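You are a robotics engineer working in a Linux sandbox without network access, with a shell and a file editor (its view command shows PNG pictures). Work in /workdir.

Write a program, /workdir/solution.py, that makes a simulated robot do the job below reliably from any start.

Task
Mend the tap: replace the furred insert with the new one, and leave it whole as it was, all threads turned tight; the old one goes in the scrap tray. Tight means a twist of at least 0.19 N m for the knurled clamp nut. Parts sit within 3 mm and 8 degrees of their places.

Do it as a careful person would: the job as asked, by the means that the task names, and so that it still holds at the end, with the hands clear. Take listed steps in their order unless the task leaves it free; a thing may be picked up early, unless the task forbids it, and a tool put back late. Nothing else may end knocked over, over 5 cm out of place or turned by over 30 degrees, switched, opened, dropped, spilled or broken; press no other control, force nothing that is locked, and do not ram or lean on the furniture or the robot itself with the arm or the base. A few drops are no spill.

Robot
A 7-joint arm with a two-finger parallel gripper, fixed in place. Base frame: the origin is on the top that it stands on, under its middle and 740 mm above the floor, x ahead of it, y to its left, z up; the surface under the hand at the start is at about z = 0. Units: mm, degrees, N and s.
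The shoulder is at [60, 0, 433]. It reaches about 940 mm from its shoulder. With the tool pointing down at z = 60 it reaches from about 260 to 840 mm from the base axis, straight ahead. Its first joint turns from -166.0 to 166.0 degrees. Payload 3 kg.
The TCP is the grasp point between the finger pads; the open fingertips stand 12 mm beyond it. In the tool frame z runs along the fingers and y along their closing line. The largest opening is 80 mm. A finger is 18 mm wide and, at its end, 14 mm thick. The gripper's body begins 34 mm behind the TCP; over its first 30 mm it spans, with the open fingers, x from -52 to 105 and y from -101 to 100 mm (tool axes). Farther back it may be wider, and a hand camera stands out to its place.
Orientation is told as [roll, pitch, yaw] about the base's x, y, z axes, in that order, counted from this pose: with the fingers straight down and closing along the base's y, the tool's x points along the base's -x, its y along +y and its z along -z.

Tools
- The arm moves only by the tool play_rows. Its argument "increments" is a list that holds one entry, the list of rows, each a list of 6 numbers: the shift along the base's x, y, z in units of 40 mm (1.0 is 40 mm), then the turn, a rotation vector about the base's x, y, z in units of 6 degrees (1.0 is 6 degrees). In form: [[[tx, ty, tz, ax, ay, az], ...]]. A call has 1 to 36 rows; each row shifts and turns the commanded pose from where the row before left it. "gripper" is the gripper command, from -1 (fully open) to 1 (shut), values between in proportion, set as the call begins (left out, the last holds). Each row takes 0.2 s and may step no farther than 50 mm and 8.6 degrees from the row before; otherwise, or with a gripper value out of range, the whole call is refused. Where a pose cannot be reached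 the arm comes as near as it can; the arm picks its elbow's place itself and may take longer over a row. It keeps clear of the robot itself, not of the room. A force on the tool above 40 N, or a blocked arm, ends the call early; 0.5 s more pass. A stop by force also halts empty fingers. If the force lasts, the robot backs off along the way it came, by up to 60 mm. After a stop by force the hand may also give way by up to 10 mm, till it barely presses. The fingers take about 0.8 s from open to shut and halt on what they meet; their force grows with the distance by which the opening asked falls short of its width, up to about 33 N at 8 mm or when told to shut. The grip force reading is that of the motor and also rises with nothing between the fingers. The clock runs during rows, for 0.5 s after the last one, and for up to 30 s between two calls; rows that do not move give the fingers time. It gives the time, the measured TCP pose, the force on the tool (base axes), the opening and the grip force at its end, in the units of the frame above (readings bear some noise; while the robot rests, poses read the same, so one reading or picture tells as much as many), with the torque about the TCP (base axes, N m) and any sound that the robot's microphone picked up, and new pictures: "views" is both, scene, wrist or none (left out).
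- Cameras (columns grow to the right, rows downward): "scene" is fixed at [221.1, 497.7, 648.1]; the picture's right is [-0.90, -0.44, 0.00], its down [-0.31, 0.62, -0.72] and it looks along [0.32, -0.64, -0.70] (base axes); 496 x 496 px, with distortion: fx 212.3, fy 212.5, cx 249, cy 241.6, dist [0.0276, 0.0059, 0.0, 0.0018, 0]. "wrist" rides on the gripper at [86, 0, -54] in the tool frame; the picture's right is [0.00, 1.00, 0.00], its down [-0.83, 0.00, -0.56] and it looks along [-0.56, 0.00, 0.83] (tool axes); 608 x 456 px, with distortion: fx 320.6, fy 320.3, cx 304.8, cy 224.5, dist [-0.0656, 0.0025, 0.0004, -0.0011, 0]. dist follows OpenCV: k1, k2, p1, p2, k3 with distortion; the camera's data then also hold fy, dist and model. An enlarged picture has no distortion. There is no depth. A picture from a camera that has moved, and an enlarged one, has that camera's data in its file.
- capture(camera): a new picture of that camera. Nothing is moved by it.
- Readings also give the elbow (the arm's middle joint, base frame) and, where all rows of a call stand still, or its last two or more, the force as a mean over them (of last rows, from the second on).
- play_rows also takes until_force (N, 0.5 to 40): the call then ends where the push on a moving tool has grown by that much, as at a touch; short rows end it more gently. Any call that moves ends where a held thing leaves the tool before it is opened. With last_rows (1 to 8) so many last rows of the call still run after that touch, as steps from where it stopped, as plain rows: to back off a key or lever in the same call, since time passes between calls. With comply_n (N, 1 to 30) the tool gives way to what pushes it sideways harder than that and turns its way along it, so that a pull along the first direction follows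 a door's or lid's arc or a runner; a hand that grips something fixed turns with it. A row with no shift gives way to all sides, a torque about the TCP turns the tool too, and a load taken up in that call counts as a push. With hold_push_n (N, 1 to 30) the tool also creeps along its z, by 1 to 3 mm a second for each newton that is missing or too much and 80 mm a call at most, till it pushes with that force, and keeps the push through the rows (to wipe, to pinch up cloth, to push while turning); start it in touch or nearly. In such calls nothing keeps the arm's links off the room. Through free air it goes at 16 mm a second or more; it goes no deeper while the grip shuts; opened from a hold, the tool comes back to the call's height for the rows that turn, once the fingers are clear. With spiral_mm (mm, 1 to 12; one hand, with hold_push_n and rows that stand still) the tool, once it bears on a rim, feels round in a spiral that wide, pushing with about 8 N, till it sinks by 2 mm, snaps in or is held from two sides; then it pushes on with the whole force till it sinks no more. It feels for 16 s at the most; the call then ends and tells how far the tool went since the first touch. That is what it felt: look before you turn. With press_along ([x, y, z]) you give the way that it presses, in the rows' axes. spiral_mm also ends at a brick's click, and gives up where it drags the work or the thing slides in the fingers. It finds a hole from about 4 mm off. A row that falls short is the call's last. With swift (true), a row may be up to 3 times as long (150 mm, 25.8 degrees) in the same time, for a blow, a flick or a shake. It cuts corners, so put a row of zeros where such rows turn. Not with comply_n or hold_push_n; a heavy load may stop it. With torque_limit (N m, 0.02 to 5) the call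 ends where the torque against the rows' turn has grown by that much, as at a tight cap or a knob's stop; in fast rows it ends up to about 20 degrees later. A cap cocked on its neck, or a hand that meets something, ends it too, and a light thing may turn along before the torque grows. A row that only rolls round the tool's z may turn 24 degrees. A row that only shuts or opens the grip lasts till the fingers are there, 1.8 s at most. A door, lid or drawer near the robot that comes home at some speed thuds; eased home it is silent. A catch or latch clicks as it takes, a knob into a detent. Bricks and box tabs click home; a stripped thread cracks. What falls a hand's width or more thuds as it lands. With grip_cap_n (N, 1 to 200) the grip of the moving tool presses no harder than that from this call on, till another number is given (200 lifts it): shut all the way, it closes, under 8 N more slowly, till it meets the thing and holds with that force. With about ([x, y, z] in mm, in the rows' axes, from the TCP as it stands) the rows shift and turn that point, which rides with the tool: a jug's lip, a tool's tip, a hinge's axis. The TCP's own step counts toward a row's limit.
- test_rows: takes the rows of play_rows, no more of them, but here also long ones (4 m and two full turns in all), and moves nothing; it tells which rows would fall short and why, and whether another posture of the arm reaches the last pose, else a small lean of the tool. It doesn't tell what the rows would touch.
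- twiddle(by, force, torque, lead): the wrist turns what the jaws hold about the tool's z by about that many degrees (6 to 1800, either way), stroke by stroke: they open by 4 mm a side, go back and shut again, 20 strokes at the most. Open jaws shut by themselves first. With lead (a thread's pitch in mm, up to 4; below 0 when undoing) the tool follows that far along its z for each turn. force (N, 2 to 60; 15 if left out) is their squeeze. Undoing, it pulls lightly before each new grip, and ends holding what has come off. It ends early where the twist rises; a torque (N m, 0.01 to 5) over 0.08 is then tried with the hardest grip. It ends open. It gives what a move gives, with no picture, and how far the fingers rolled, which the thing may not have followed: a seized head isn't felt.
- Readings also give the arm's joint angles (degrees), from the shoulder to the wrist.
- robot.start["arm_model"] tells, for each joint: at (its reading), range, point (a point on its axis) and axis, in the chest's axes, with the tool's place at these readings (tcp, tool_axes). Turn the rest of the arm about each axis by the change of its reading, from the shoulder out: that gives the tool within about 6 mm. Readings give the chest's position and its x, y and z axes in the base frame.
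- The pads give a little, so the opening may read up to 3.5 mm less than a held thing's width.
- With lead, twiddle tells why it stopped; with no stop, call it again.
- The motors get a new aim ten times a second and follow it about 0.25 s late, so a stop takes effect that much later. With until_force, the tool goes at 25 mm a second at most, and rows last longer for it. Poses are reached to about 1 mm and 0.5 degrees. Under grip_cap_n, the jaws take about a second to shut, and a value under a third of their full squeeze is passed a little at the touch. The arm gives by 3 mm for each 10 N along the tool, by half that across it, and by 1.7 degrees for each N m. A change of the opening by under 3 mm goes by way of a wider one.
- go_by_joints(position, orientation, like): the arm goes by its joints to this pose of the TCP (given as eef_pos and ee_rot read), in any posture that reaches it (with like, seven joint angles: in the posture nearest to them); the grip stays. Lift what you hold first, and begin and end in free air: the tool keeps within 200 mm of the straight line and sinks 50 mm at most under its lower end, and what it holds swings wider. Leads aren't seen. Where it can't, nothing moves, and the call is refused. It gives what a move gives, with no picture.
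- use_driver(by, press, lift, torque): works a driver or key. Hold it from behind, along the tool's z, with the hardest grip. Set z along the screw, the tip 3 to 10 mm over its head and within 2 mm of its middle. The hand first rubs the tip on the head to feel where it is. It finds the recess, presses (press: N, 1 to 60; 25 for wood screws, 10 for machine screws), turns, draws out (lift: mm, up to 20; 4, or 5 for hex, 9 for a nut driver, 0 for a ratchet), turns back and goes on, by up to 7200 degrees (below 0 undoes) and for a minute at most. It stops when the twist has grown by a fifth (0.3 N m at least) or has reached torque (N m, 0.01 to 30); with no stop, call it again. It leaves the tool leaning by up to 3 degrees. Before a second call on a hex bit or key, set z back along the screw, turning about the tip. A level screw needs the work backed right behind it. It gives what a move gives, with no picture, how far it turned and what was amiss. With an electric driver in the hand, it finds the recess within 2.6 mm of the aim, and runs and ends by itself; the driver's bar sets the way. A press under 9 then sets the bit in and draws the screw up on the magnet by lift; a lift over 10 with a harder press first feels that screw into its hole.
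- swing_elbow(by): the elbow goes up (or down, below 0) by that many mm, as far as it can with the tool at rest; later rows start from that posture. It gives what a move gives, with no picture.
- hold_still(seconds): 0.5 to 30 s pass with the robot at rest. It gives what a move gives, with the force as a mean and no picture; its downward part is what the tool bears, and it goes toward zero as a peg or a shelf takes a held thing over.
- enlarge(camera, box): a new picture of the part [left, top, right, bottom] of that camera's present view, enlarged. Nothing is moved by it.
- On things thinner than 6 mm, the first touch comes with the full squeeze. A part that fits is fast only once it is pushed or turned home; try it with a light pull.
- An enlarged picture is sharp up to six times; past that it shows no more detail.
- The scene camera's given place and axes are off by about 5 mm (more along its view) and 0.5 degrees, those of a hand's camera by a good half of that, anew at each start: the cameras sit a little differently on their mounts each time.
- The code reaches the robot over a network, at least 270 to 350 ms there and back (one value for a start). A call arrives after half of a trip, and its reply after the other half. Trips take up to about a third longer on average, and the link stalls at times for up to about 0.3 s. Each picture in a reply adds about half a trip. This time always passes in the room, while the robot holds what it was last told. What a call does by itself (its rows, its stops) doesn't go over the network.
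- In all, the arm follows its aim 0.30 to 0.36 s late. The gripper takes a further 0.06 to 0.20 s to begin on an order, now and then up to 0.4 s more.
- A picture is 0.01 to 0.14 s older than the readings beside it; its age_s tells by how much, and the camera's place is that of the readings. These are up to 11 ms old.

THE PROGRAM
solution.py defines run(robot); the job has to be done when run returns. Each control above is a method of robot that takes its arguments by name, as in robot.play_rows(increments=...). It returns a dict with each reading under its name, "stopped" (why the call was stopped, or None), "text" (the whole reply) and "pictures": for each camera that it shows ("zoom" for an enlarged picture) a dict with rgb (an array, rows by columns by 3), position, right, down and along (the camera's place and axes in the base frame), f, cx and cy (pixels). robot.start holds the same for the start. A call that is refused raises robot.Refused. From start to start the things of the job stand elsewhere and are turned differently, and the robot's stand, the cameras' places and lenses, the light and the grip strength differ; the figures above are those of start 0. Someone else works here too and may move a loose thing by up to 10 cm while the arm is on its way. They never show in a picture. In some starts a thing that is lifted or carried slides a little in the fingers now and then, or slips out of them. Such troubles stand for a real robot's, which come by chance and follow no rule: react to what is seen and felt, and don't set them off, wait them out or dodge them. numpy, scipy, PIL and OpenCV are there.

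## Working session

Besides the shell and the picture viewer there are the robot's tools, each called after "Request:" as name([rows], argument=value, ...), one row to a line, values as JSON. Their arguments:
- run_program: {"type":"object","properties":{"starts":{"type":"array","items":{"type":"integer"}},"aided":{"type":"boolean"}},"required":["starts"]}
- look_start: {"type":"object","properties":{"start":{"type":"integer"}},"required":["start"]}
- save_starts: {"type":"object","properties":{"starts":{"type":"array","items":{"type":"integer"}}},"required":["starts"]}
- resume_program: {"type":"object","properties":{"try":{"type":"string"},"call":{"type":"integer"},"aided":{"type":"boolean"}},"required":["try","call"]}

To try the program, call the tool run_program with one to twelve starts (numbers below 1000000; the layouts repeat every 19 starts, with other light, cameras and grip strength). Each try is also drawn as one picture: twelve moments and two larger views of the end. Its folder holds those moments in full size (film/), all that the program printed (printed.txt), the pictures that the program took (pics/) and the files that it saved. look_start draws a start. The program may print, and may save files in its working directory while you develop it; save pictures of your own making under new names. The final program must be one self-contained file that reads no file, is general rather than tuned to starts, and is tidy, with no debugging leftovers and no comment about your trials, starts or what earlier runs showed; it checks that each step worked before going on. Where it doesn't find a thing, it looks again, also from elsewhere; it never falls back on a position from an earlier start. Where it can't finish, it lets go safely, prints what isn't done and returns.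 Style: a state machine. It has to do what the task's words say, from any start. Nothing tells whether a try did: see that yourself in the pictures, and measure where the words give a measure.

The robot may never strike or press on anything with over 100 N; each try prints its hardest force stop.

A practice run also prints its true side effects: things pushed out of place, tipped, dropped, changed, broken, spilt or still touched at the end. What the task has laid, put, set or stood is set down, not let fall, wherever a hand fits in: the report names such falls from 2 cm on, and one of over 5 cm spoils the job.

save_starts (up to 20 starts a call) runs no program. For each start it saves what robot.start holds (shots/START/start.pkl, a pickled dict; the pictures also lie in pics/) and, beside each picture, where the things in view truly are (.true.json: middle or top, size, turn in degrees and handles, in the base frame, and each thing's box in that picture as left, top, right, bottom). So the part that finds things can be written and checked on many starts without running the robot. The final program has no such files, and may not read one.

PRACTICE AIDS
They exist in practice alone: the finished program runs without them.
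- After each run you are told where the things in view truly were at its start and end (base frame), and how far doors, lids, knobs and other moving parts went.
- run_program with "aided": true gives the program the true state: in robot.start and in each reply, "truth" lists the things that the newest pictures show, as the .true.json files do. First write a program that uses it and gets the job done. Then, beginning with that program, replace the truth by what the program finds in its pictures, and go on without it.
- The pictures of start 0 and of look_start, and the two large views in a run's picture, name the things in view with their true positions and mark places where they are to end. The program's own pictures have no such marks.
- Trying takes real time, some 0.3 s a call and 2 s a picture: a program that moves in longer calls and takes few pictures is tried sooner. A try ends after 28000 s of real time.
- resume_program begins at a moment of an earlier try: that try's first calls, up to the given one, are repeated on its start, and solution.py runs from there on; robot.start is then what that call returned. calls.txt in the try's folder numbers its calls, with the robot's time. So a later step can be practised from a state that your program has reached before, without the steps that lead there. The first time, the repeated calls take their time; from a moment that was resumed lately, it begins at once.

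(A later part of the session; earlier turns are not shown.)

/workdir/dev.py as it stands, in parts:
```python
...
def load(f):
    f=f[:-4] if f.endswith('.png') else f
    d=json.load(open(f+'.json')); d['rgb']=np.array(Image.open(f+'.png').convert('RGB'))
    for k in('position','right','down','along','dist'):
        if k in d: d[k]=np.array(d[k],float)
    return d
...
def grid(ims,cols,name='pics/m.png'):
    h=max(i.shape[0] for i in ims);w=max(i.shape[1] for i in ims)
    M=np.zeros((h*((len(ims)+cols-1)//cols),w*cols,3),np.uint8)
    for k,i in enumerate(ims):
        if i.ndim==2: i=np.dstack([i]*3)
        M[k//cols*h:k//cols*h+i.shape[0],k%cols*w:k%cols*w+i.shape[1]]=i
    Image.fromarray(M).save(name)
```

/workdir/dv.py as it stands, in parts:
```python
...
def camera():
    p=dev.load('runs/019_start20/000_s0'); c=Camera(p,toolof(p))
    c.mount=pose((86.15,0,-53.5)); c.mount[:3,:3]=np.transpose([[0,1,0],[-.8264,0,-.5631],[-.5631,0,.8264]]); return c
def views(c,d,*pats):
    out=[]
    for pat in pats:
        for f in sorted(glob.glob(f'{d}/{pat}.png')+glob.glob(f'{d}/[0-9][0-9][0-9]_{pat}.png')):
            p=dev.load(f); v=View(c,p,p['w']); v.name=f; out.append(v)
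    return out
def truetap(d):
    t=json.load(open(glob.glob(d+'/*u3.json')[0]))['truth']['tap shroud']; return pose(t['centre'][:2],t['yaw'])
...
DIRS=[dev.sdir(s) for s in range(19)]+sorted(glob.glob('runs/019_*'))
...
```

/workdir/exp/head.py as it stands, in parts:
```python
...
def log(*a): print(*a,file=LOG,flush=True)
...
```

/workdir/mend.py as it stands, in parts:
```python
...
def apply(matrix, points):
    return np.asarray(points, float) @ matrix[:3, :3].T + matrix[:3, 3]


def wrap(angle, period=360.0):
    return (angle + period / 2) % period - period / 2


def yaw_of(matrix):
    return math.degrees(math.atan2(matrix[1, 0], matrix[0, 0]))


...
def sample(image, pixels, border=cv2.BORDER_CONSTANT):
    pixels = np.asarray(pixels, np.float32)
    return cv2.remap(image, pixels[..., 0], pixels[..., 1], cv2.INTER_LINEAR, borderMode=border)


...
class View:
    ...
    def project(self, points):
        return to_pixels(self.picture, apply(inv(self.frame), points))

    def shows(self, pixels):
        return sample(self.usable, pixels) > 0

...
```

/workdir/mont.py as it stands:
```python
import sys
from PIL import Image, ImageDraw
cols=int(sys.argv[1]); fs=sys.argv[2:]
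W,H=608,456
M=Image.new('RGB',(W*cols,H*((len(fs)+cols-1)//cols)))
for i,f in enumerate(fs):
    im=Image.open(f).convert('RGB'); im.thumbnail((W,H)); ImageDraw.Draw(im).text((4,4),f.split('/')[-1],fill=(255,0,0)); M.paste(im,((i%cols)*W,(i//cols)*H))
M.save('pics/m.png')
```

View /workdir/pics/m.png

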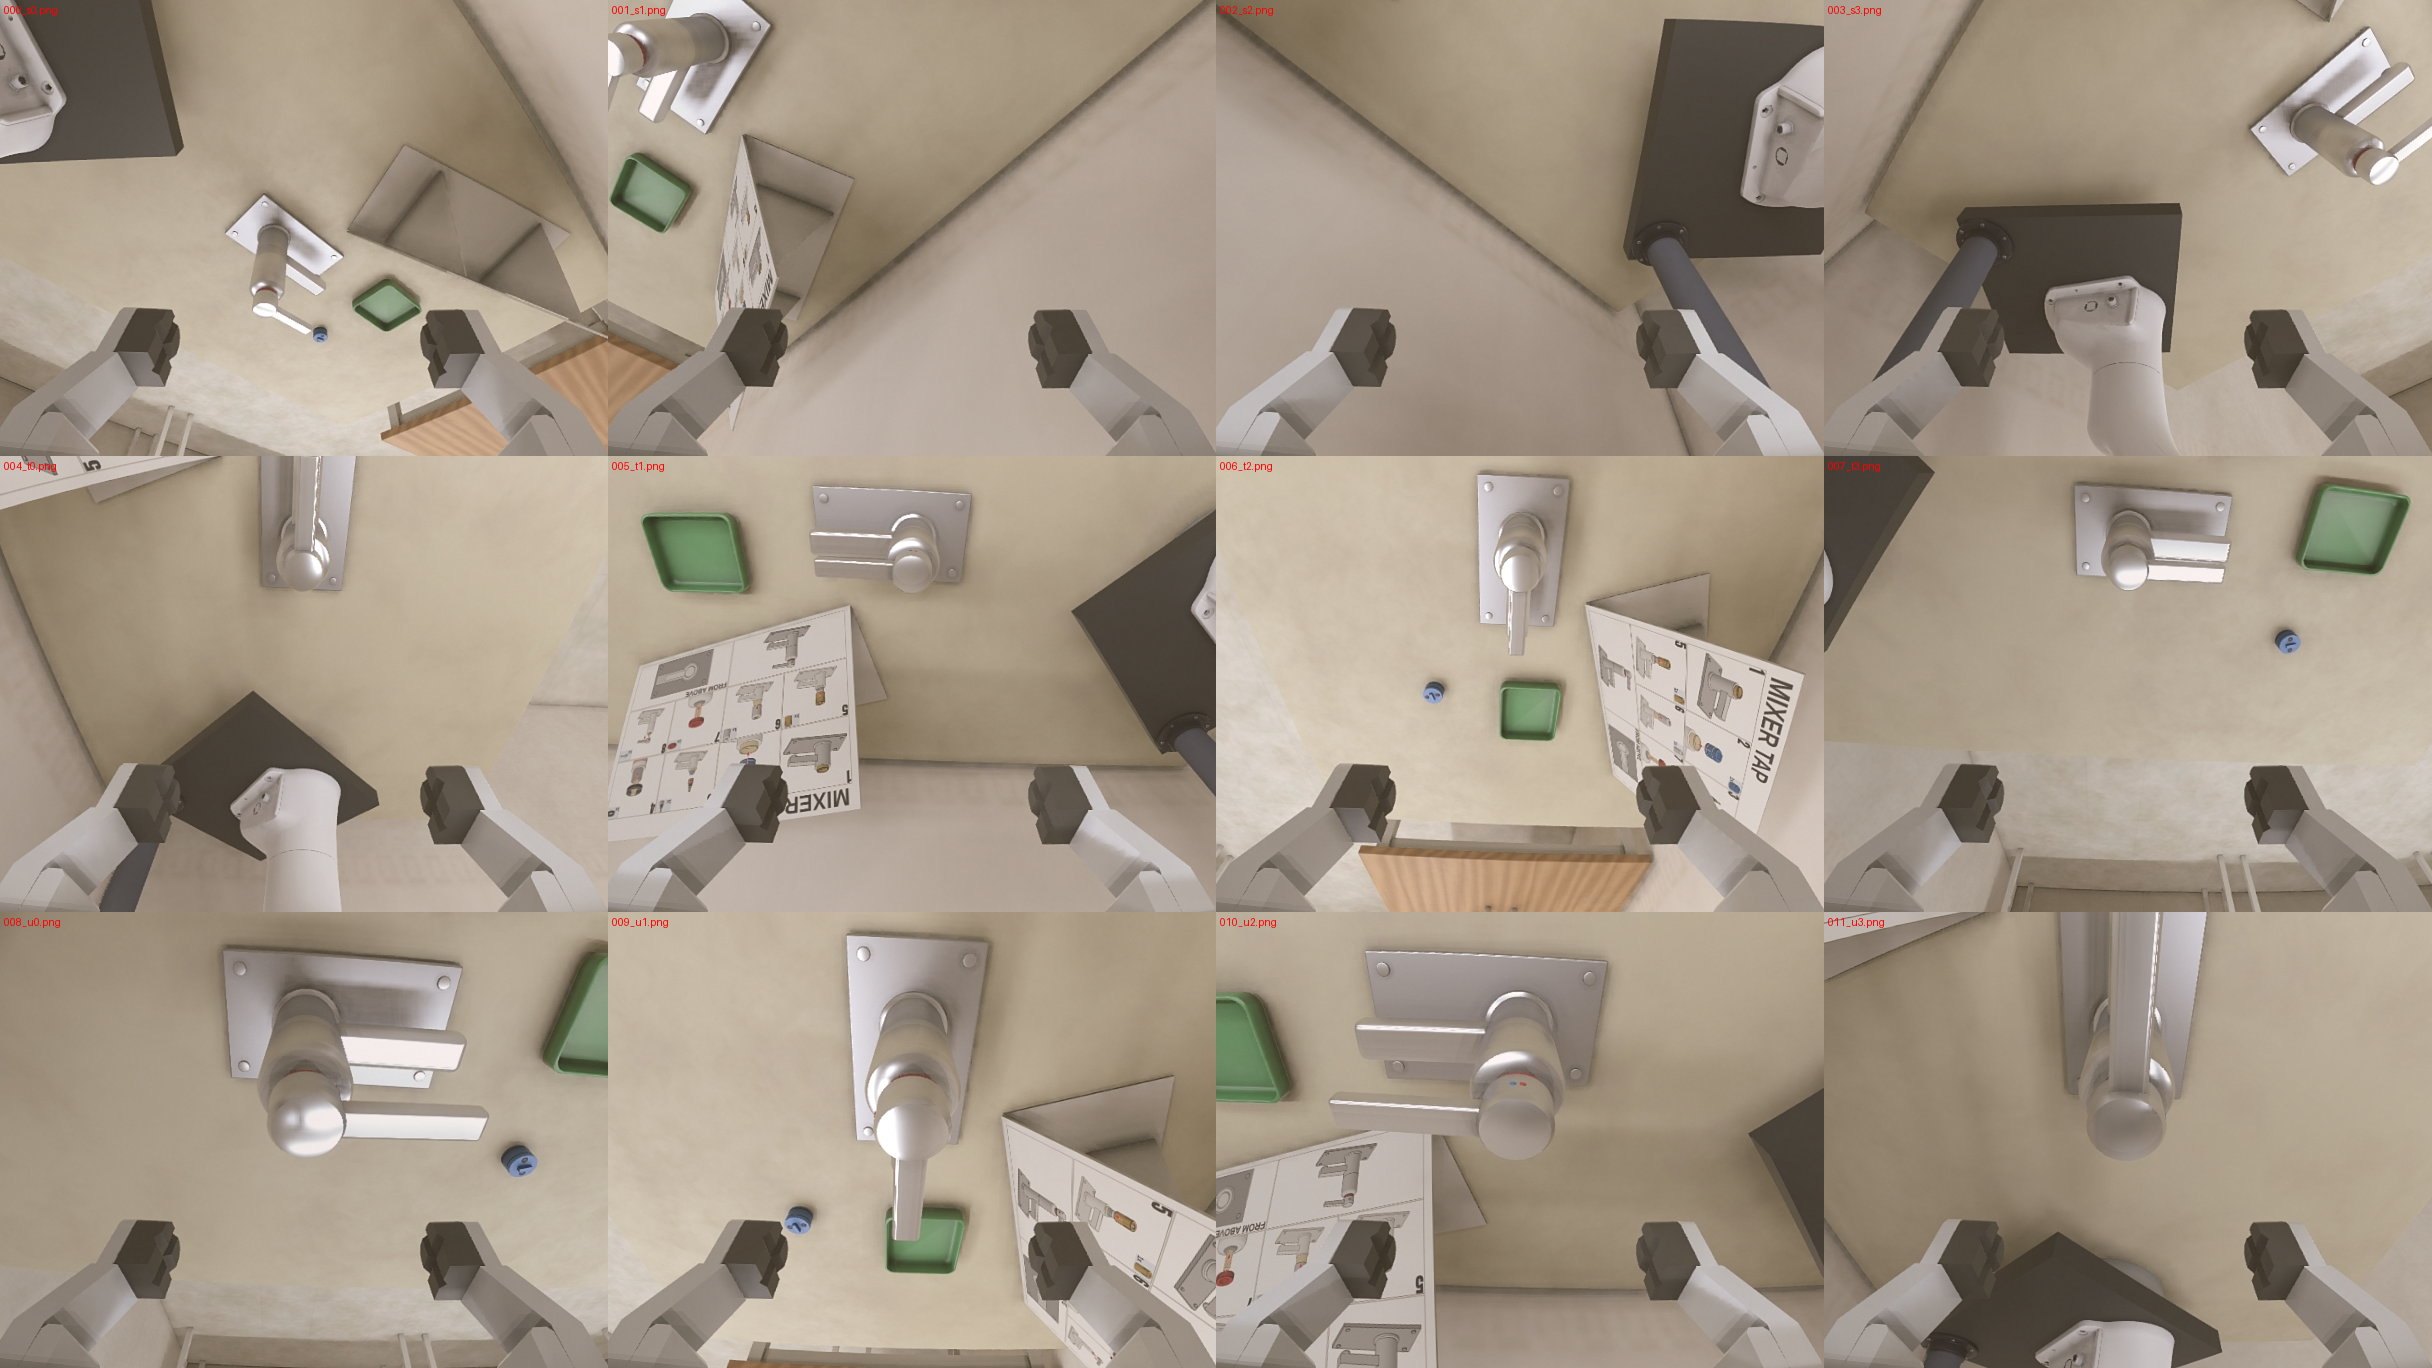

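```bash
cd /workdir; grep -h "STOP\|out of reach" runs/019_*/log.txt | sed 's/.*j7 [-0-9.]* //' | sed 's/[0-9.-]\+/N/g' | sort | uniq -c | sort -rn | head -30; python3 - <<'E'
from dv import *
for s in range(19,31):
    d=DIRS[s]; t=json.load(open(glob.glob(d+'/*u3.json')[0]))['truth']
    T=truetap(d); I=inv(T)
    o=f"{d} L{(s+1)%19:2d} tap {T[:2,3]} yaw {yaw_of(T):6.1f}"
    for n,v in t.items():
        if n in('scrap tray','new insert') or 'leaf' in n:
            c=v.get('centre',v.get('top')); o+=f" | {n[:5]} {apply(I,c)[:2].round()} y{wrap(v['yaw']-yaw_of(T)):.0f} r{np.hypot(c[0]-60,c[1]):.0f}"
    print(o)
E
cat > /tmp/map.py <<'E'
import sys; sys.path.insert(0,'/workdir')
from dv import *
def tints(v):
    g=np.log(cv2.GaussianBlur(v.picture['rgb'].astype(np.float32),(0,0),1.5)+4)
    return np.dstack([g[...,0]-g[...,1],g[...,2]-g[...,1],g[...,1]])
ims=[]
for d in DIRS[int(sys.argv[1]):int(sys.argv[2])]:
    c=camera(); T=truetap(d); vs=views(c,d,'s?','t?')
    ax=np.arange(-500,501,5.); X,Y=np.meshgrid(ax,-ax); P=apply(T,np.dstack([X,Y,0*X]))
    near=(np.hypot(X,Y)<300)
    S=[];W=[]
    for v in vs:
        uv=v.project(P); S.append(sample(tints(v),uv)); W.append(v.shows(uv))
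    S=np.array(S);W=np.array(W)
    ref=np.median(S[4:][W[4:]&near],0); D=S-ref
    tab=(np.abs(D[...,0])<.07)&(D[...,1]<.05)&(D[...,1]>-.2)&(D[...,2]>-.5)
    yes=(tab&W).sum(0); no=(~tab&W).sum(0)
    im=np.dstack([no*70,yes*70,0*no]).clip(0,255).astype(np.uint8)
    im=cv2.resize(im,None,fx=2,fy=2,interpolation=cv2.INTER_NEAREST); cv2.putText(im,d[5:]+' %.2f %.2f'%tuple(ref[:2]),(4,14),0,.45,(255,255,255))
    ims.append(im)
grid(ims,4)
E
python3 /tmp/map.py 0 16
```

```text
     98 STOP ["stopped in row N: the force on the tool changed by as much as was asked; the commanded pose now lies on the row's line, as far along as the tool got"]
      6 STOP ['stops so far: N, the hardest at N N', 'stopped in row N: the force on the tool passed its limit at N N (the readings are from after the stop); the commanded pose is now the measured one']
      6 STOP ['stops so far: N, the hardest at N N', "stopped in row N: the force on the tool changed by as much as was asked; the commanded pose now lies on the row's line, as far along as the tool got"]
      6 STOP ['mean force: [N, N, N]', 'the tool went since the first touch: [N, N, N]', 'stopped in row N: it sank and bears again, or is held from two sides; the commanded pose is now the measured one']
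      6  ['out of reach, approached as far as the arm can: row N (row N: joint N, N at its end (N is at the shoulder); short by N mm and N degrees)']
      5 STOP ['stopped in row N: the torque grew by the amount asked; the commanded pose is now the measured one']
      4  ["out of reach, approached as far as the arm can: row N (row N: the arm would meet the robot's body; short by N mm and N degrees)"]
      3  ['out of reach, approached as far as the arm can: row N (row N: the arm is stretched; short by N mm and N degrees)', 'stops so far: N, the hardest at N N']
      2 STOP ['mean force: [N, N, N]', 'the tool went since the first touch: [N, N, N]', 'stops so far: N, the hardest at N N', 'stopped in row N: it sank and bears again, or is held from two sides; the commanded pose is now the measured one']
      2  ['out of reach, approached as far as the arm can: row N (row N: the arm is stretched; short by N mm and N degrees)']
      1 STOP ['stops so far: N, the hardest at N N', 'stopped in row N: the torque grew by the amount asked; the commanded pose is now the measured one']
      1 STOP ['mean force: [N, N, N]', 'stops so far: N, the hardest at N N', 'stopped in row N: the force on the tool passed its limit at N N (the readings are from after the stop); the commanded pose is now the measured one']
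runs/019_start20 L 1 tap [ 383. -494.] yaw  135.0 | new i [ 115. -188.] y-117 r468 | scrap [ 275. -170.] y103 r307 | leafl [205. 269.] y-9 r539
runs/019_start21 L 2 tap [570. -78.] yaw  180.0 | new i [ 235. -155.] y69 r286 | scrap [310.  30.] y0 r227 | leafl [243. 230.] y-3 r408
runs/019_start22 L 3 tap [355. 324.] yaw   45.0 | new i [ 274. -147.] y17 r723 | scrap [310.  30.] y0 r749 | leafl [264. 261.] y18 r756
runs/019_start23 L 4 tap [ 419. -458.] yaw  135.0 | new i [ 309. -186.] y101 r293 | scrap [ 144. -144.] y-53 r440
runs/019_start24 L 5 tap [143. 536.] yaw   45.0 | new i [-6. 96.] y25 r600 | scrap [310.  30.] y0 r825 | leafl [285. 233.] y6 r910
runs/019_start25 L 6 tap [ 454. -423.] yaw  135.0 | new i [ 192. -159.] y-84 r410 | scrap [310.  30.] y0 r273 | leafl [257. 264.] y19 r429
runs/019_start26 L 7 tap [423. 383.] yaw -135.0 | new i [ -23. -136.] y13 r571 | scrap [310.  30.] y0 r218
runs/019_start27 L 8 tap [278. 620.] yaw  -90.0 | new i [186. -34.] y-136 r471 | scrap [310.  30.] y0 r397
runs/019_start28 L 9 tap [284. 395.] yaw   45.0 | new i [ 255. -165.] y108 r694 | scrap [310.  30.] y0 r762 | leafl [141. 268.] y14 r697
runs/019_start29 L10 tap [635. 171.] yaw -135.0 | new i [  23. -151.] y87 r522 | scrap [310.  30.] y0 r383 | leafl [238. 276.] y14 r632
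runs/019_start30 L11 tap [143. 465.] yaw   45.0 | new i [185. -54.] y102 r611 | scrap [310.  30.] y0 r760 | leafl [153. 206.] y0 r720
runs/019_start31 L12 tap [ 419. -458.] yaw  135.0 | new i [163. -69.] y-56 r415 | scrap [310.  30.] y0 r286 | leafl [377. 272.] y14 r397
```

View /workdir/pics/m.png

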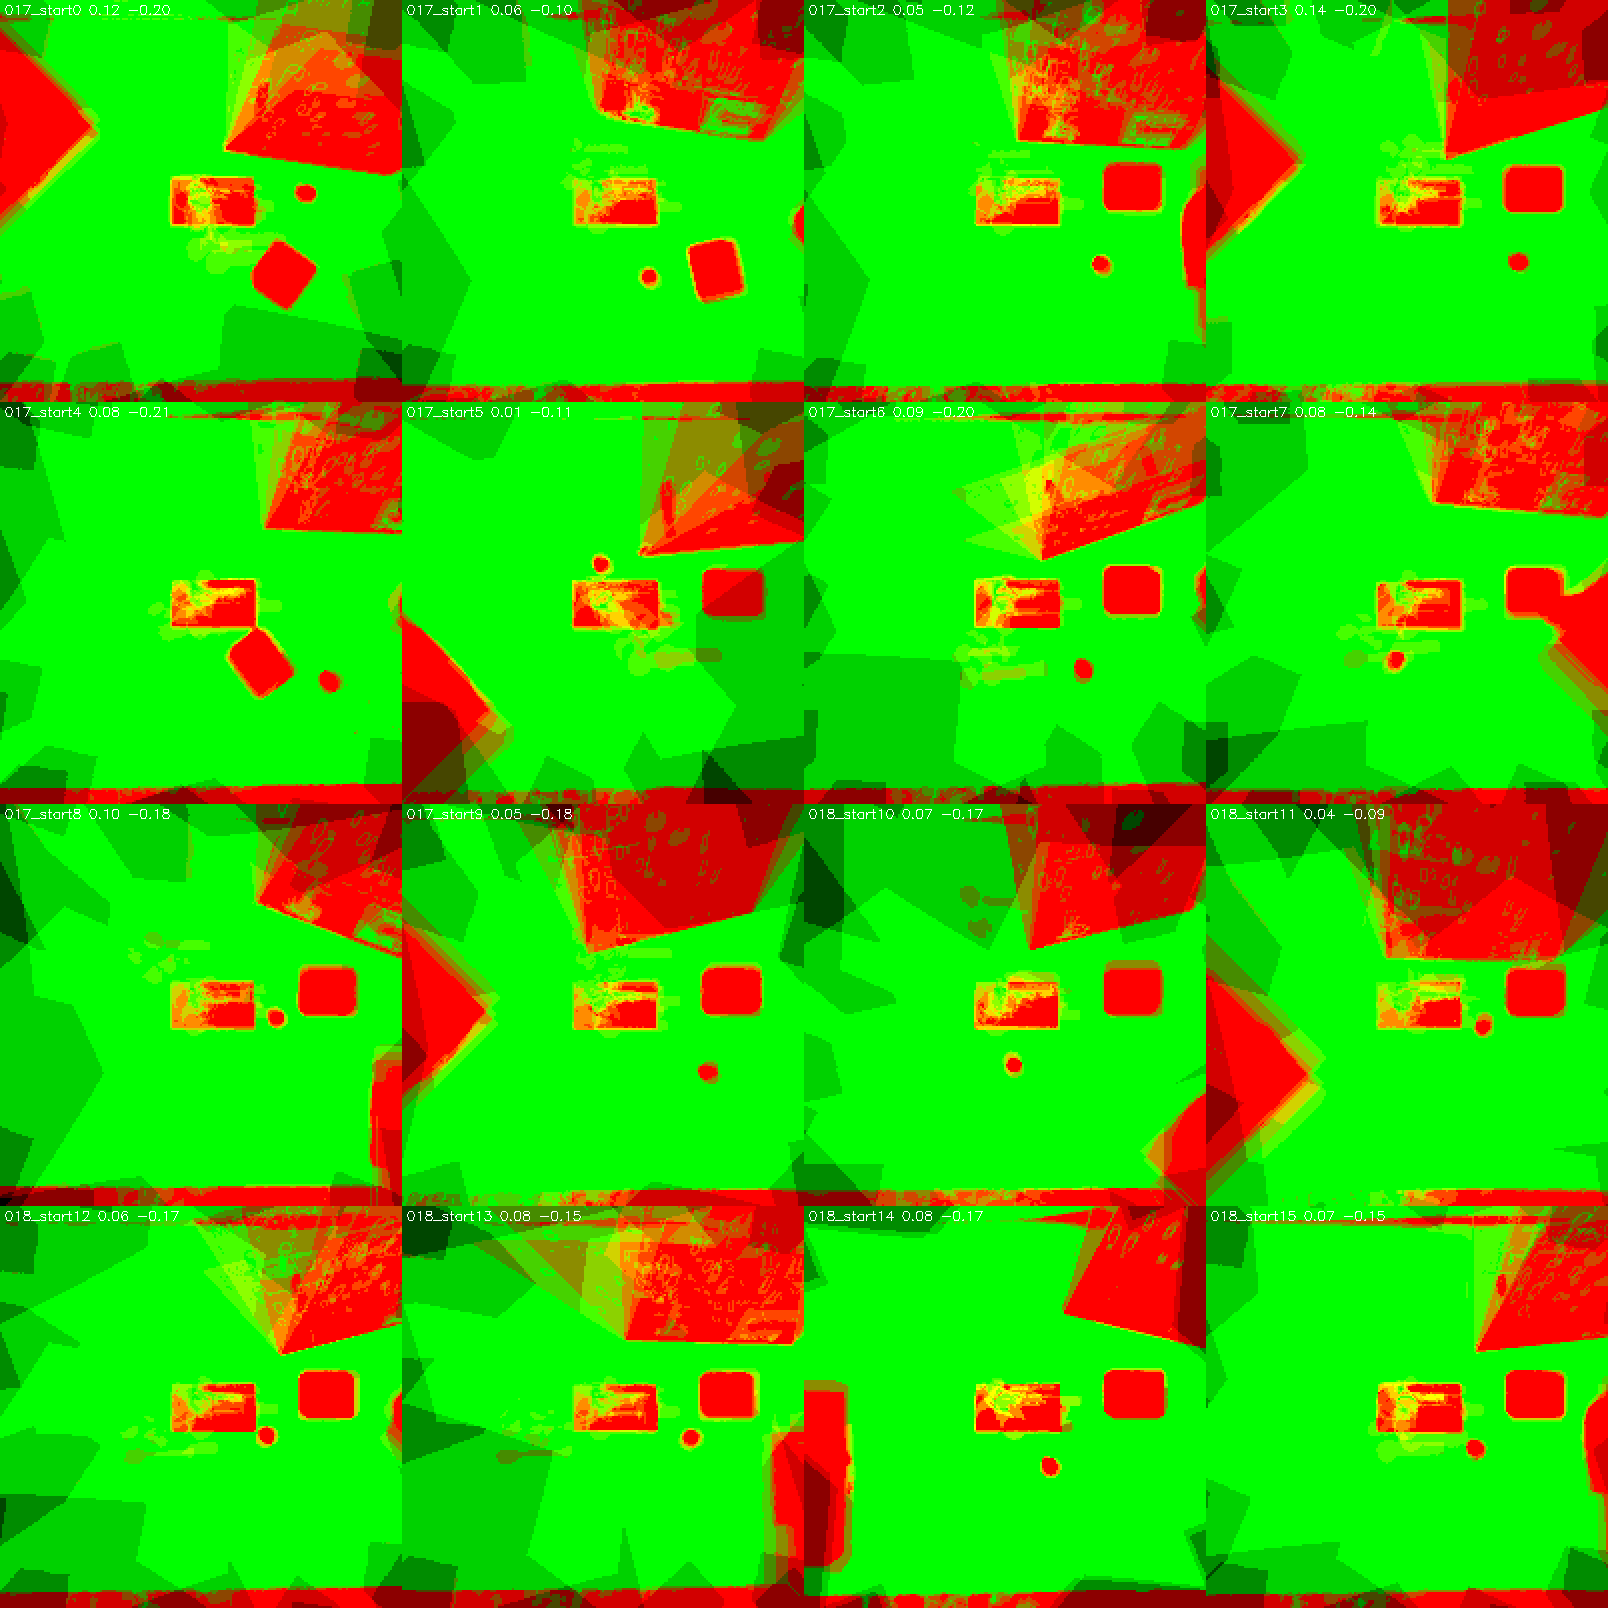

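```bash
cd /workdir; grep -B1 "out of reach" runs/019_*/log.txt | cut -c1-330 | sed 's/F \[.*M \[[^]]*\]//' | head -50; ls runs/019_start22 | grep png | tr '\n' ' '
```

```text
runs/019_start21/log.txt-177 up t 271.9 p [571.4, -77.1, 260.4] r [0.0, 0.0, 0.1]  w 33.7 j7 -3.7  ['mean force: [0.32, 0.09, 0.01]']
runs/019_start21/log.txt:178 carry t 275.9 p [290.4, -108.5, 259.3] r [-0.1, 0.2, -81.8]  w 33.7 j7 6.0  ['out of reach, approached as far as the arm can: row 11 (row 11: joint 2, 4 at its end (1 is at the shoulder); short by 30.0 mm and 8.0 degrees)']
runs/019_start21/log.txt:181 set t 280.3 p [292.9, -107.4, 243.2] r [-0.6, 0.3, -81.7]  w 33.7 j7 6.6  ['out of reach, approached as far as the arm can: row 10 (row 10: joint 2, 4 at its end (1 is at the shoulder); short by 4.0 mm and 0.0 degrees)']
--
runs/019_start24/log.txt-175 up t 269.7 p [142.6, 535.8, 261.1] r [-0.1, 0.2, 44.9]  w 33.9 j7 36.2  ['mean force: [-0.04, -0.11, 0.01]']
runs/019_start24/log.txt:176 carry t 274.1 p [330.5, 737.8, 53.2] r [0.1, 0.1, 134.5]  w 33.9 j7 -62.7  ['out of reach, approached as far as the arm can: row 16 (row 16: the arm is stretched; short by 12.0 mm and 0.0 degrees)']
runs/019_start24/log.txt-     T old_over furred insert [330. 738.  42.] rel [ -0.5   0.2 -11.2] yaw 135.0 tilt 0 [28.0, 56.0]
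runs/019_start24/log.txt:179 set t 277.6 p [328.6, 737.5, 46.3] r [-0.1, 0.0, 135.0]  w 33.9 j7 -63.7  ['out of reach, approached as far as the arm can: row 5 (row 5: the arm is stretched; short by 3.0 mm and 0.0 degrees)']
--
runs/019_start26/log.txt-177 up t 269.3 p [424.3, 382.7, 259.7] r [0.1, 0.3, 45.1]  w 33.5 j7 2.6  ['mean force: [0.11, 0.28, -0.15]']
runs/019_start26/log.txt:178 carry t 272.8 p [261.5, 187.1, 259.1] r [-0.1, 0.2, -28.7]  w 33.5 j7 34.4  ["out of reach, approached as far as the arm can: row 10 (row 10: the arm would meet the robot's body; short by 28.0 mm and 8.0 degrees)"]
--
runs/019_start26/log.txt-182 grip t 279.1 p [260.3, 186.9, 235.0] r [-0.1, 0.2, -28.7]  w 57.3 j7 31.5  ['mean force: [0.16, -0.18, -0.06]', 'heard: thud']
runs/019_start26/log.txt:183 off t 280.9 p [261.0, 186.8, 254.1] r [0.0, 0.2, -28.7]  w 57.3 j7 33.1  ["out of reach, approached as far as the arm can: row 3 (row 3: the arm would meet the robot's body; short by 7.0 mm and 0.0 degrees)"]
runs/019_start26/log.txt:186 go t 283.5 p [261.0, 186.7, 254.0] r [-0.1, 0.2, -28.7]  w 57.3 j7 33.1  ["out of reach, approached as far as the arm can: row 1 (row 1: the arm would meet the robot's body; short by 34.0 mm and 0.0 degrees)"]
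runs/019_start26/log.txt:189 to new t 286.8 p [261.0, 186.7, 253.9] r [-0.1, 0.2, -28.7]  w 79.5 j7 33.1  ["out of reach, approached as far as the arm can: row 1 (row 1: the arm would meet the robot's body; short by 30.0 mm and 0.0 degrees)"]
--
runs/019_start27/log.txt-329 carry t 542.5 p [277.6, 619.9, 199.4] r [-3.2, 0.0, 90.4]  w 33.9 j7 -33.1  ['stops so far: 2, the hardest at 41 N']
runs/019_start27/log.txt:332   fix t 546.4 p [418.8, 728.1, 198.1] r [-3.3, 0.0, 90.4]  w 33.9 j7 -29.4  ['out of reach, approached as far as the arm can: row 5 (row 5: the arm is stretched; short by 29.0 mm and 0.0 degrees)', 'stops so far: 2, the hardest at 41 N']
runs/019_start27/log.txt:333   fix t 547.6 p [419.5, 727.0, 197.9] r [-3.3, 0.1, 90.4]  w 33.9 j7 -28.9  ['out of reach, approached as far as the arm can: row 1 (row 1: the arm is stretched; short by 35.0 mm and 0.0 degrees)', 'stops so far: 2, the hardest at 41 N']
runs/019_start27/log.txt:334   fix t 549.1 p [420.8, 727.3, 198.6] r [-3.3, -0.1, 89.9]  w 33.9 j7 -28.6  ['out of reach, approached as far as the arm can: row 1 (row 1: the arm is stretched; short by 34.0 mm and 0.0 degrees)', 'stops so far: 2, the hardest at 41 N']
--
runs/019_start28/log.txt-341 go t 539.0 p [284.4, 395.8, 232.7] r [0.0, 0.1, 45.0]  w 56.0 j7 -10.6  []
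runs/019_start28/log.txt:344 to lever t 547.3 p [419.0, 261.5, 121.3] r [0.6, -0.4, -135.6]  w 79.9 j7 -208.2  ['out of reach, approached as far as the arm can: row 27 (row 27: joint 3, 7 at its end (1 is at the shoulder); short by 40.0 mm and 1.0 degrees)']
runs/019_start28/log.txt-347 down t 552.2 p [417.3, 260.9, 57.3] r [1.1, -7.6, -135.3]  w 65.0 j7 -208.3  []
runs/019_start28/log.txt:348   fix t 554.2 p [418.0, 262.7, 49.8] r [1.4, -8.1, -135.8]  w 65.0 j7 -207.6  ['out of reach, approached as far as the arm can: row 1 (row 1: joint 3, 7 at its end (1 is at the shoulder); short by 32.0 mm and 1.0 degrees)']
runs/019_start28/log.txt:349   fix t 555.4 p [418.7, 262.1, 38.1] r [1.6, -8.5, -135.8]  w 65.0 j7 -209.2  ['out of reach, approached as far as the arm can: row 1 (row 1: joint 3, 7 at its end (1 is at the shoulder); short by 22.0 mm and 1.0 degrees)']
runs/019_start28/log.txt:350   fix t 556.5 p [418.3, 260.3, 27.9] r [2.3, -8.8, -136.0]  w 65.0 j7 -208.7  ['out of reach, approached as far as the arm can: row 1 (row 1: joint 3, 7 at its end (1 is at the shoulder); short by 10.0 mm and 1.0 degrees)']
000_s0.png 001_s1.png 002_s2.png 003_s3.png 004_t0.png 005_t1.png 006_t2.png 007_t3.png 008_u0.png 009_u1.png 010_u2.png 011_u3.png 012_lever_pre.png 013_lever_prez.png 014_lever_at.png 015_lever_held.png 016_lever_heldz.png 017_lever_lifted.png 018_lever_liftedz.png 019_lever_over.png 020_lever_overz.png 021_lever_parked.png 022_lever_parkedz.png 023_r0.png 024_rz0.png 025_r1.png 026_rz1.png 027_r2.png 028_rz2.png 029_r3.png 030_rz3.png 031_ring_pre.png 032_ring_prez.png 033_ring_at.png 034_ring_held.png 035_ring_heldz.png 036_ring_lifted.png 037_ring_liftedz.png 038_ring_over.png 039_ring_overz.png 040_ring_parked.png 041_ring_parkedz.png 042_shroud_pre.png 043_shroud_prez.png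 044_shroud_at.png 045_shroud_held.png 046_shroud_heldz.png 047_shroud_lifted.png 048_shroud_liftedz.png 049_shroud_over.png 050_shroud_overz.png 051_shroud_parked.png 052_shroud_parkedz.png 053_nut_tap.png 054_nut_tapz.png 055_nut_held.png 056_nut_heldz.png 057_nut_lifted.png 058_nut_liftedz.png 059_nut_over.png 060_nut_overz.png 061_nut_parked.png 062_nut_parkedz.png 063_cart_pre.png 064_cart_prez.png 065_cart_at.png 066_cart_held.png 067_cart_heldz.png 068_cart_lifted.png 069_cart_liftedz.png 070_cart_over.png 071_cart_overz.png 072_cart_parked.png 073_cart_parkedz.png 074_old_pre.png 075_old_prez.png 076_old_at.png 077_old_held.png 078_old_heldz.png 079_old_lifted.png 080_old_liftedz.png 081_traylook.png 082_old_over.png 083_old_overz.png 084_old_parked.png 085_old_parkedz.png 086_seat.png 087_seatz.png 088_new_pre.png 089_new_prez.png 090_new_at.png 091_new_held.png 092_new_heldz.png 093_new_lifted.png 094_new_liftedz.png 095_new_over.png 096_new_overz.png 097_new_in.png 098_new_inz.png 099_new_done.png 100_new_donez.png 101_cart_pre.png 102_cart_prez.png 103_cart_at.png 104_cart_held.png 105_cart_heldz.png 106_cart_lifted.png 107_cart_liftedz.png 108_cart_over.png 109_cart_overz.png 110_cart_in.png 111_cart_inz.png 112_cart_done.png 113_cart_donez.png 114_nut_pre.png 115_nut_prez.png 116_nut_at.png 117_nut_held.png 118_nut_heldz.png 119_nut_lifted.png 120_nut_liftedz.png 121_nut_over.png 122_nut_overz.png 123_nut_in.png 124_nut_inz.png 125_nut_done.png 126_nut_donez.png 127_shroud_pre.png 128_shroud_prez.png 129_shroud_at.png 130_shroud_held.png 131_shroud_heldz.png 132_shroud_lifted.png 133_shroud_liftedz.png 134_shroud_over.png 135_shroud_overz.png 136_shroud_in.png 137_shroud_inz.png 138_shroud_done.png 139_shroud_donez.png 140_ring_pre.png 141_ring_prez.png 142_ring_at.png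 143_ring_held.png 144_ring_heldz.png 145_ring_lifted.png 146_ring_liftedz.png 147_ring_over.png 148_ring_overz.png 149_ring_in.png 150_ring_inz.png 151_ring_done.png 152_ring_donez.png 153_lever_pre.png 154_lever_prez.png 155_lever_at.png 156_lever_held.png 157_lever_heldz.png 158_lever_lifted.png 159_lever_liftedz.png 160_lever_over.png 161_lever_overz.png 162_lever_in.png 163_lever_inz.png 164_lever_done.png 165_lever_donez.png 166_end.png 167_end.png film.png 
```

```bash
cd /workdir; d=runs/019_start22; python3 mont.py 4 $(ls $d/*new_prez.png $d/*new_overz.png $d/*seatz.png $d/*new_donez.png $d/*cart_prez.png $d/*cart_overz.png $d/*cart_donez.png $d/*lever_overz.png $d/*lever_prez.png $d/*ring_donez.png $d/*nut_overz.png| head -16)
```

```text
(no output)
```

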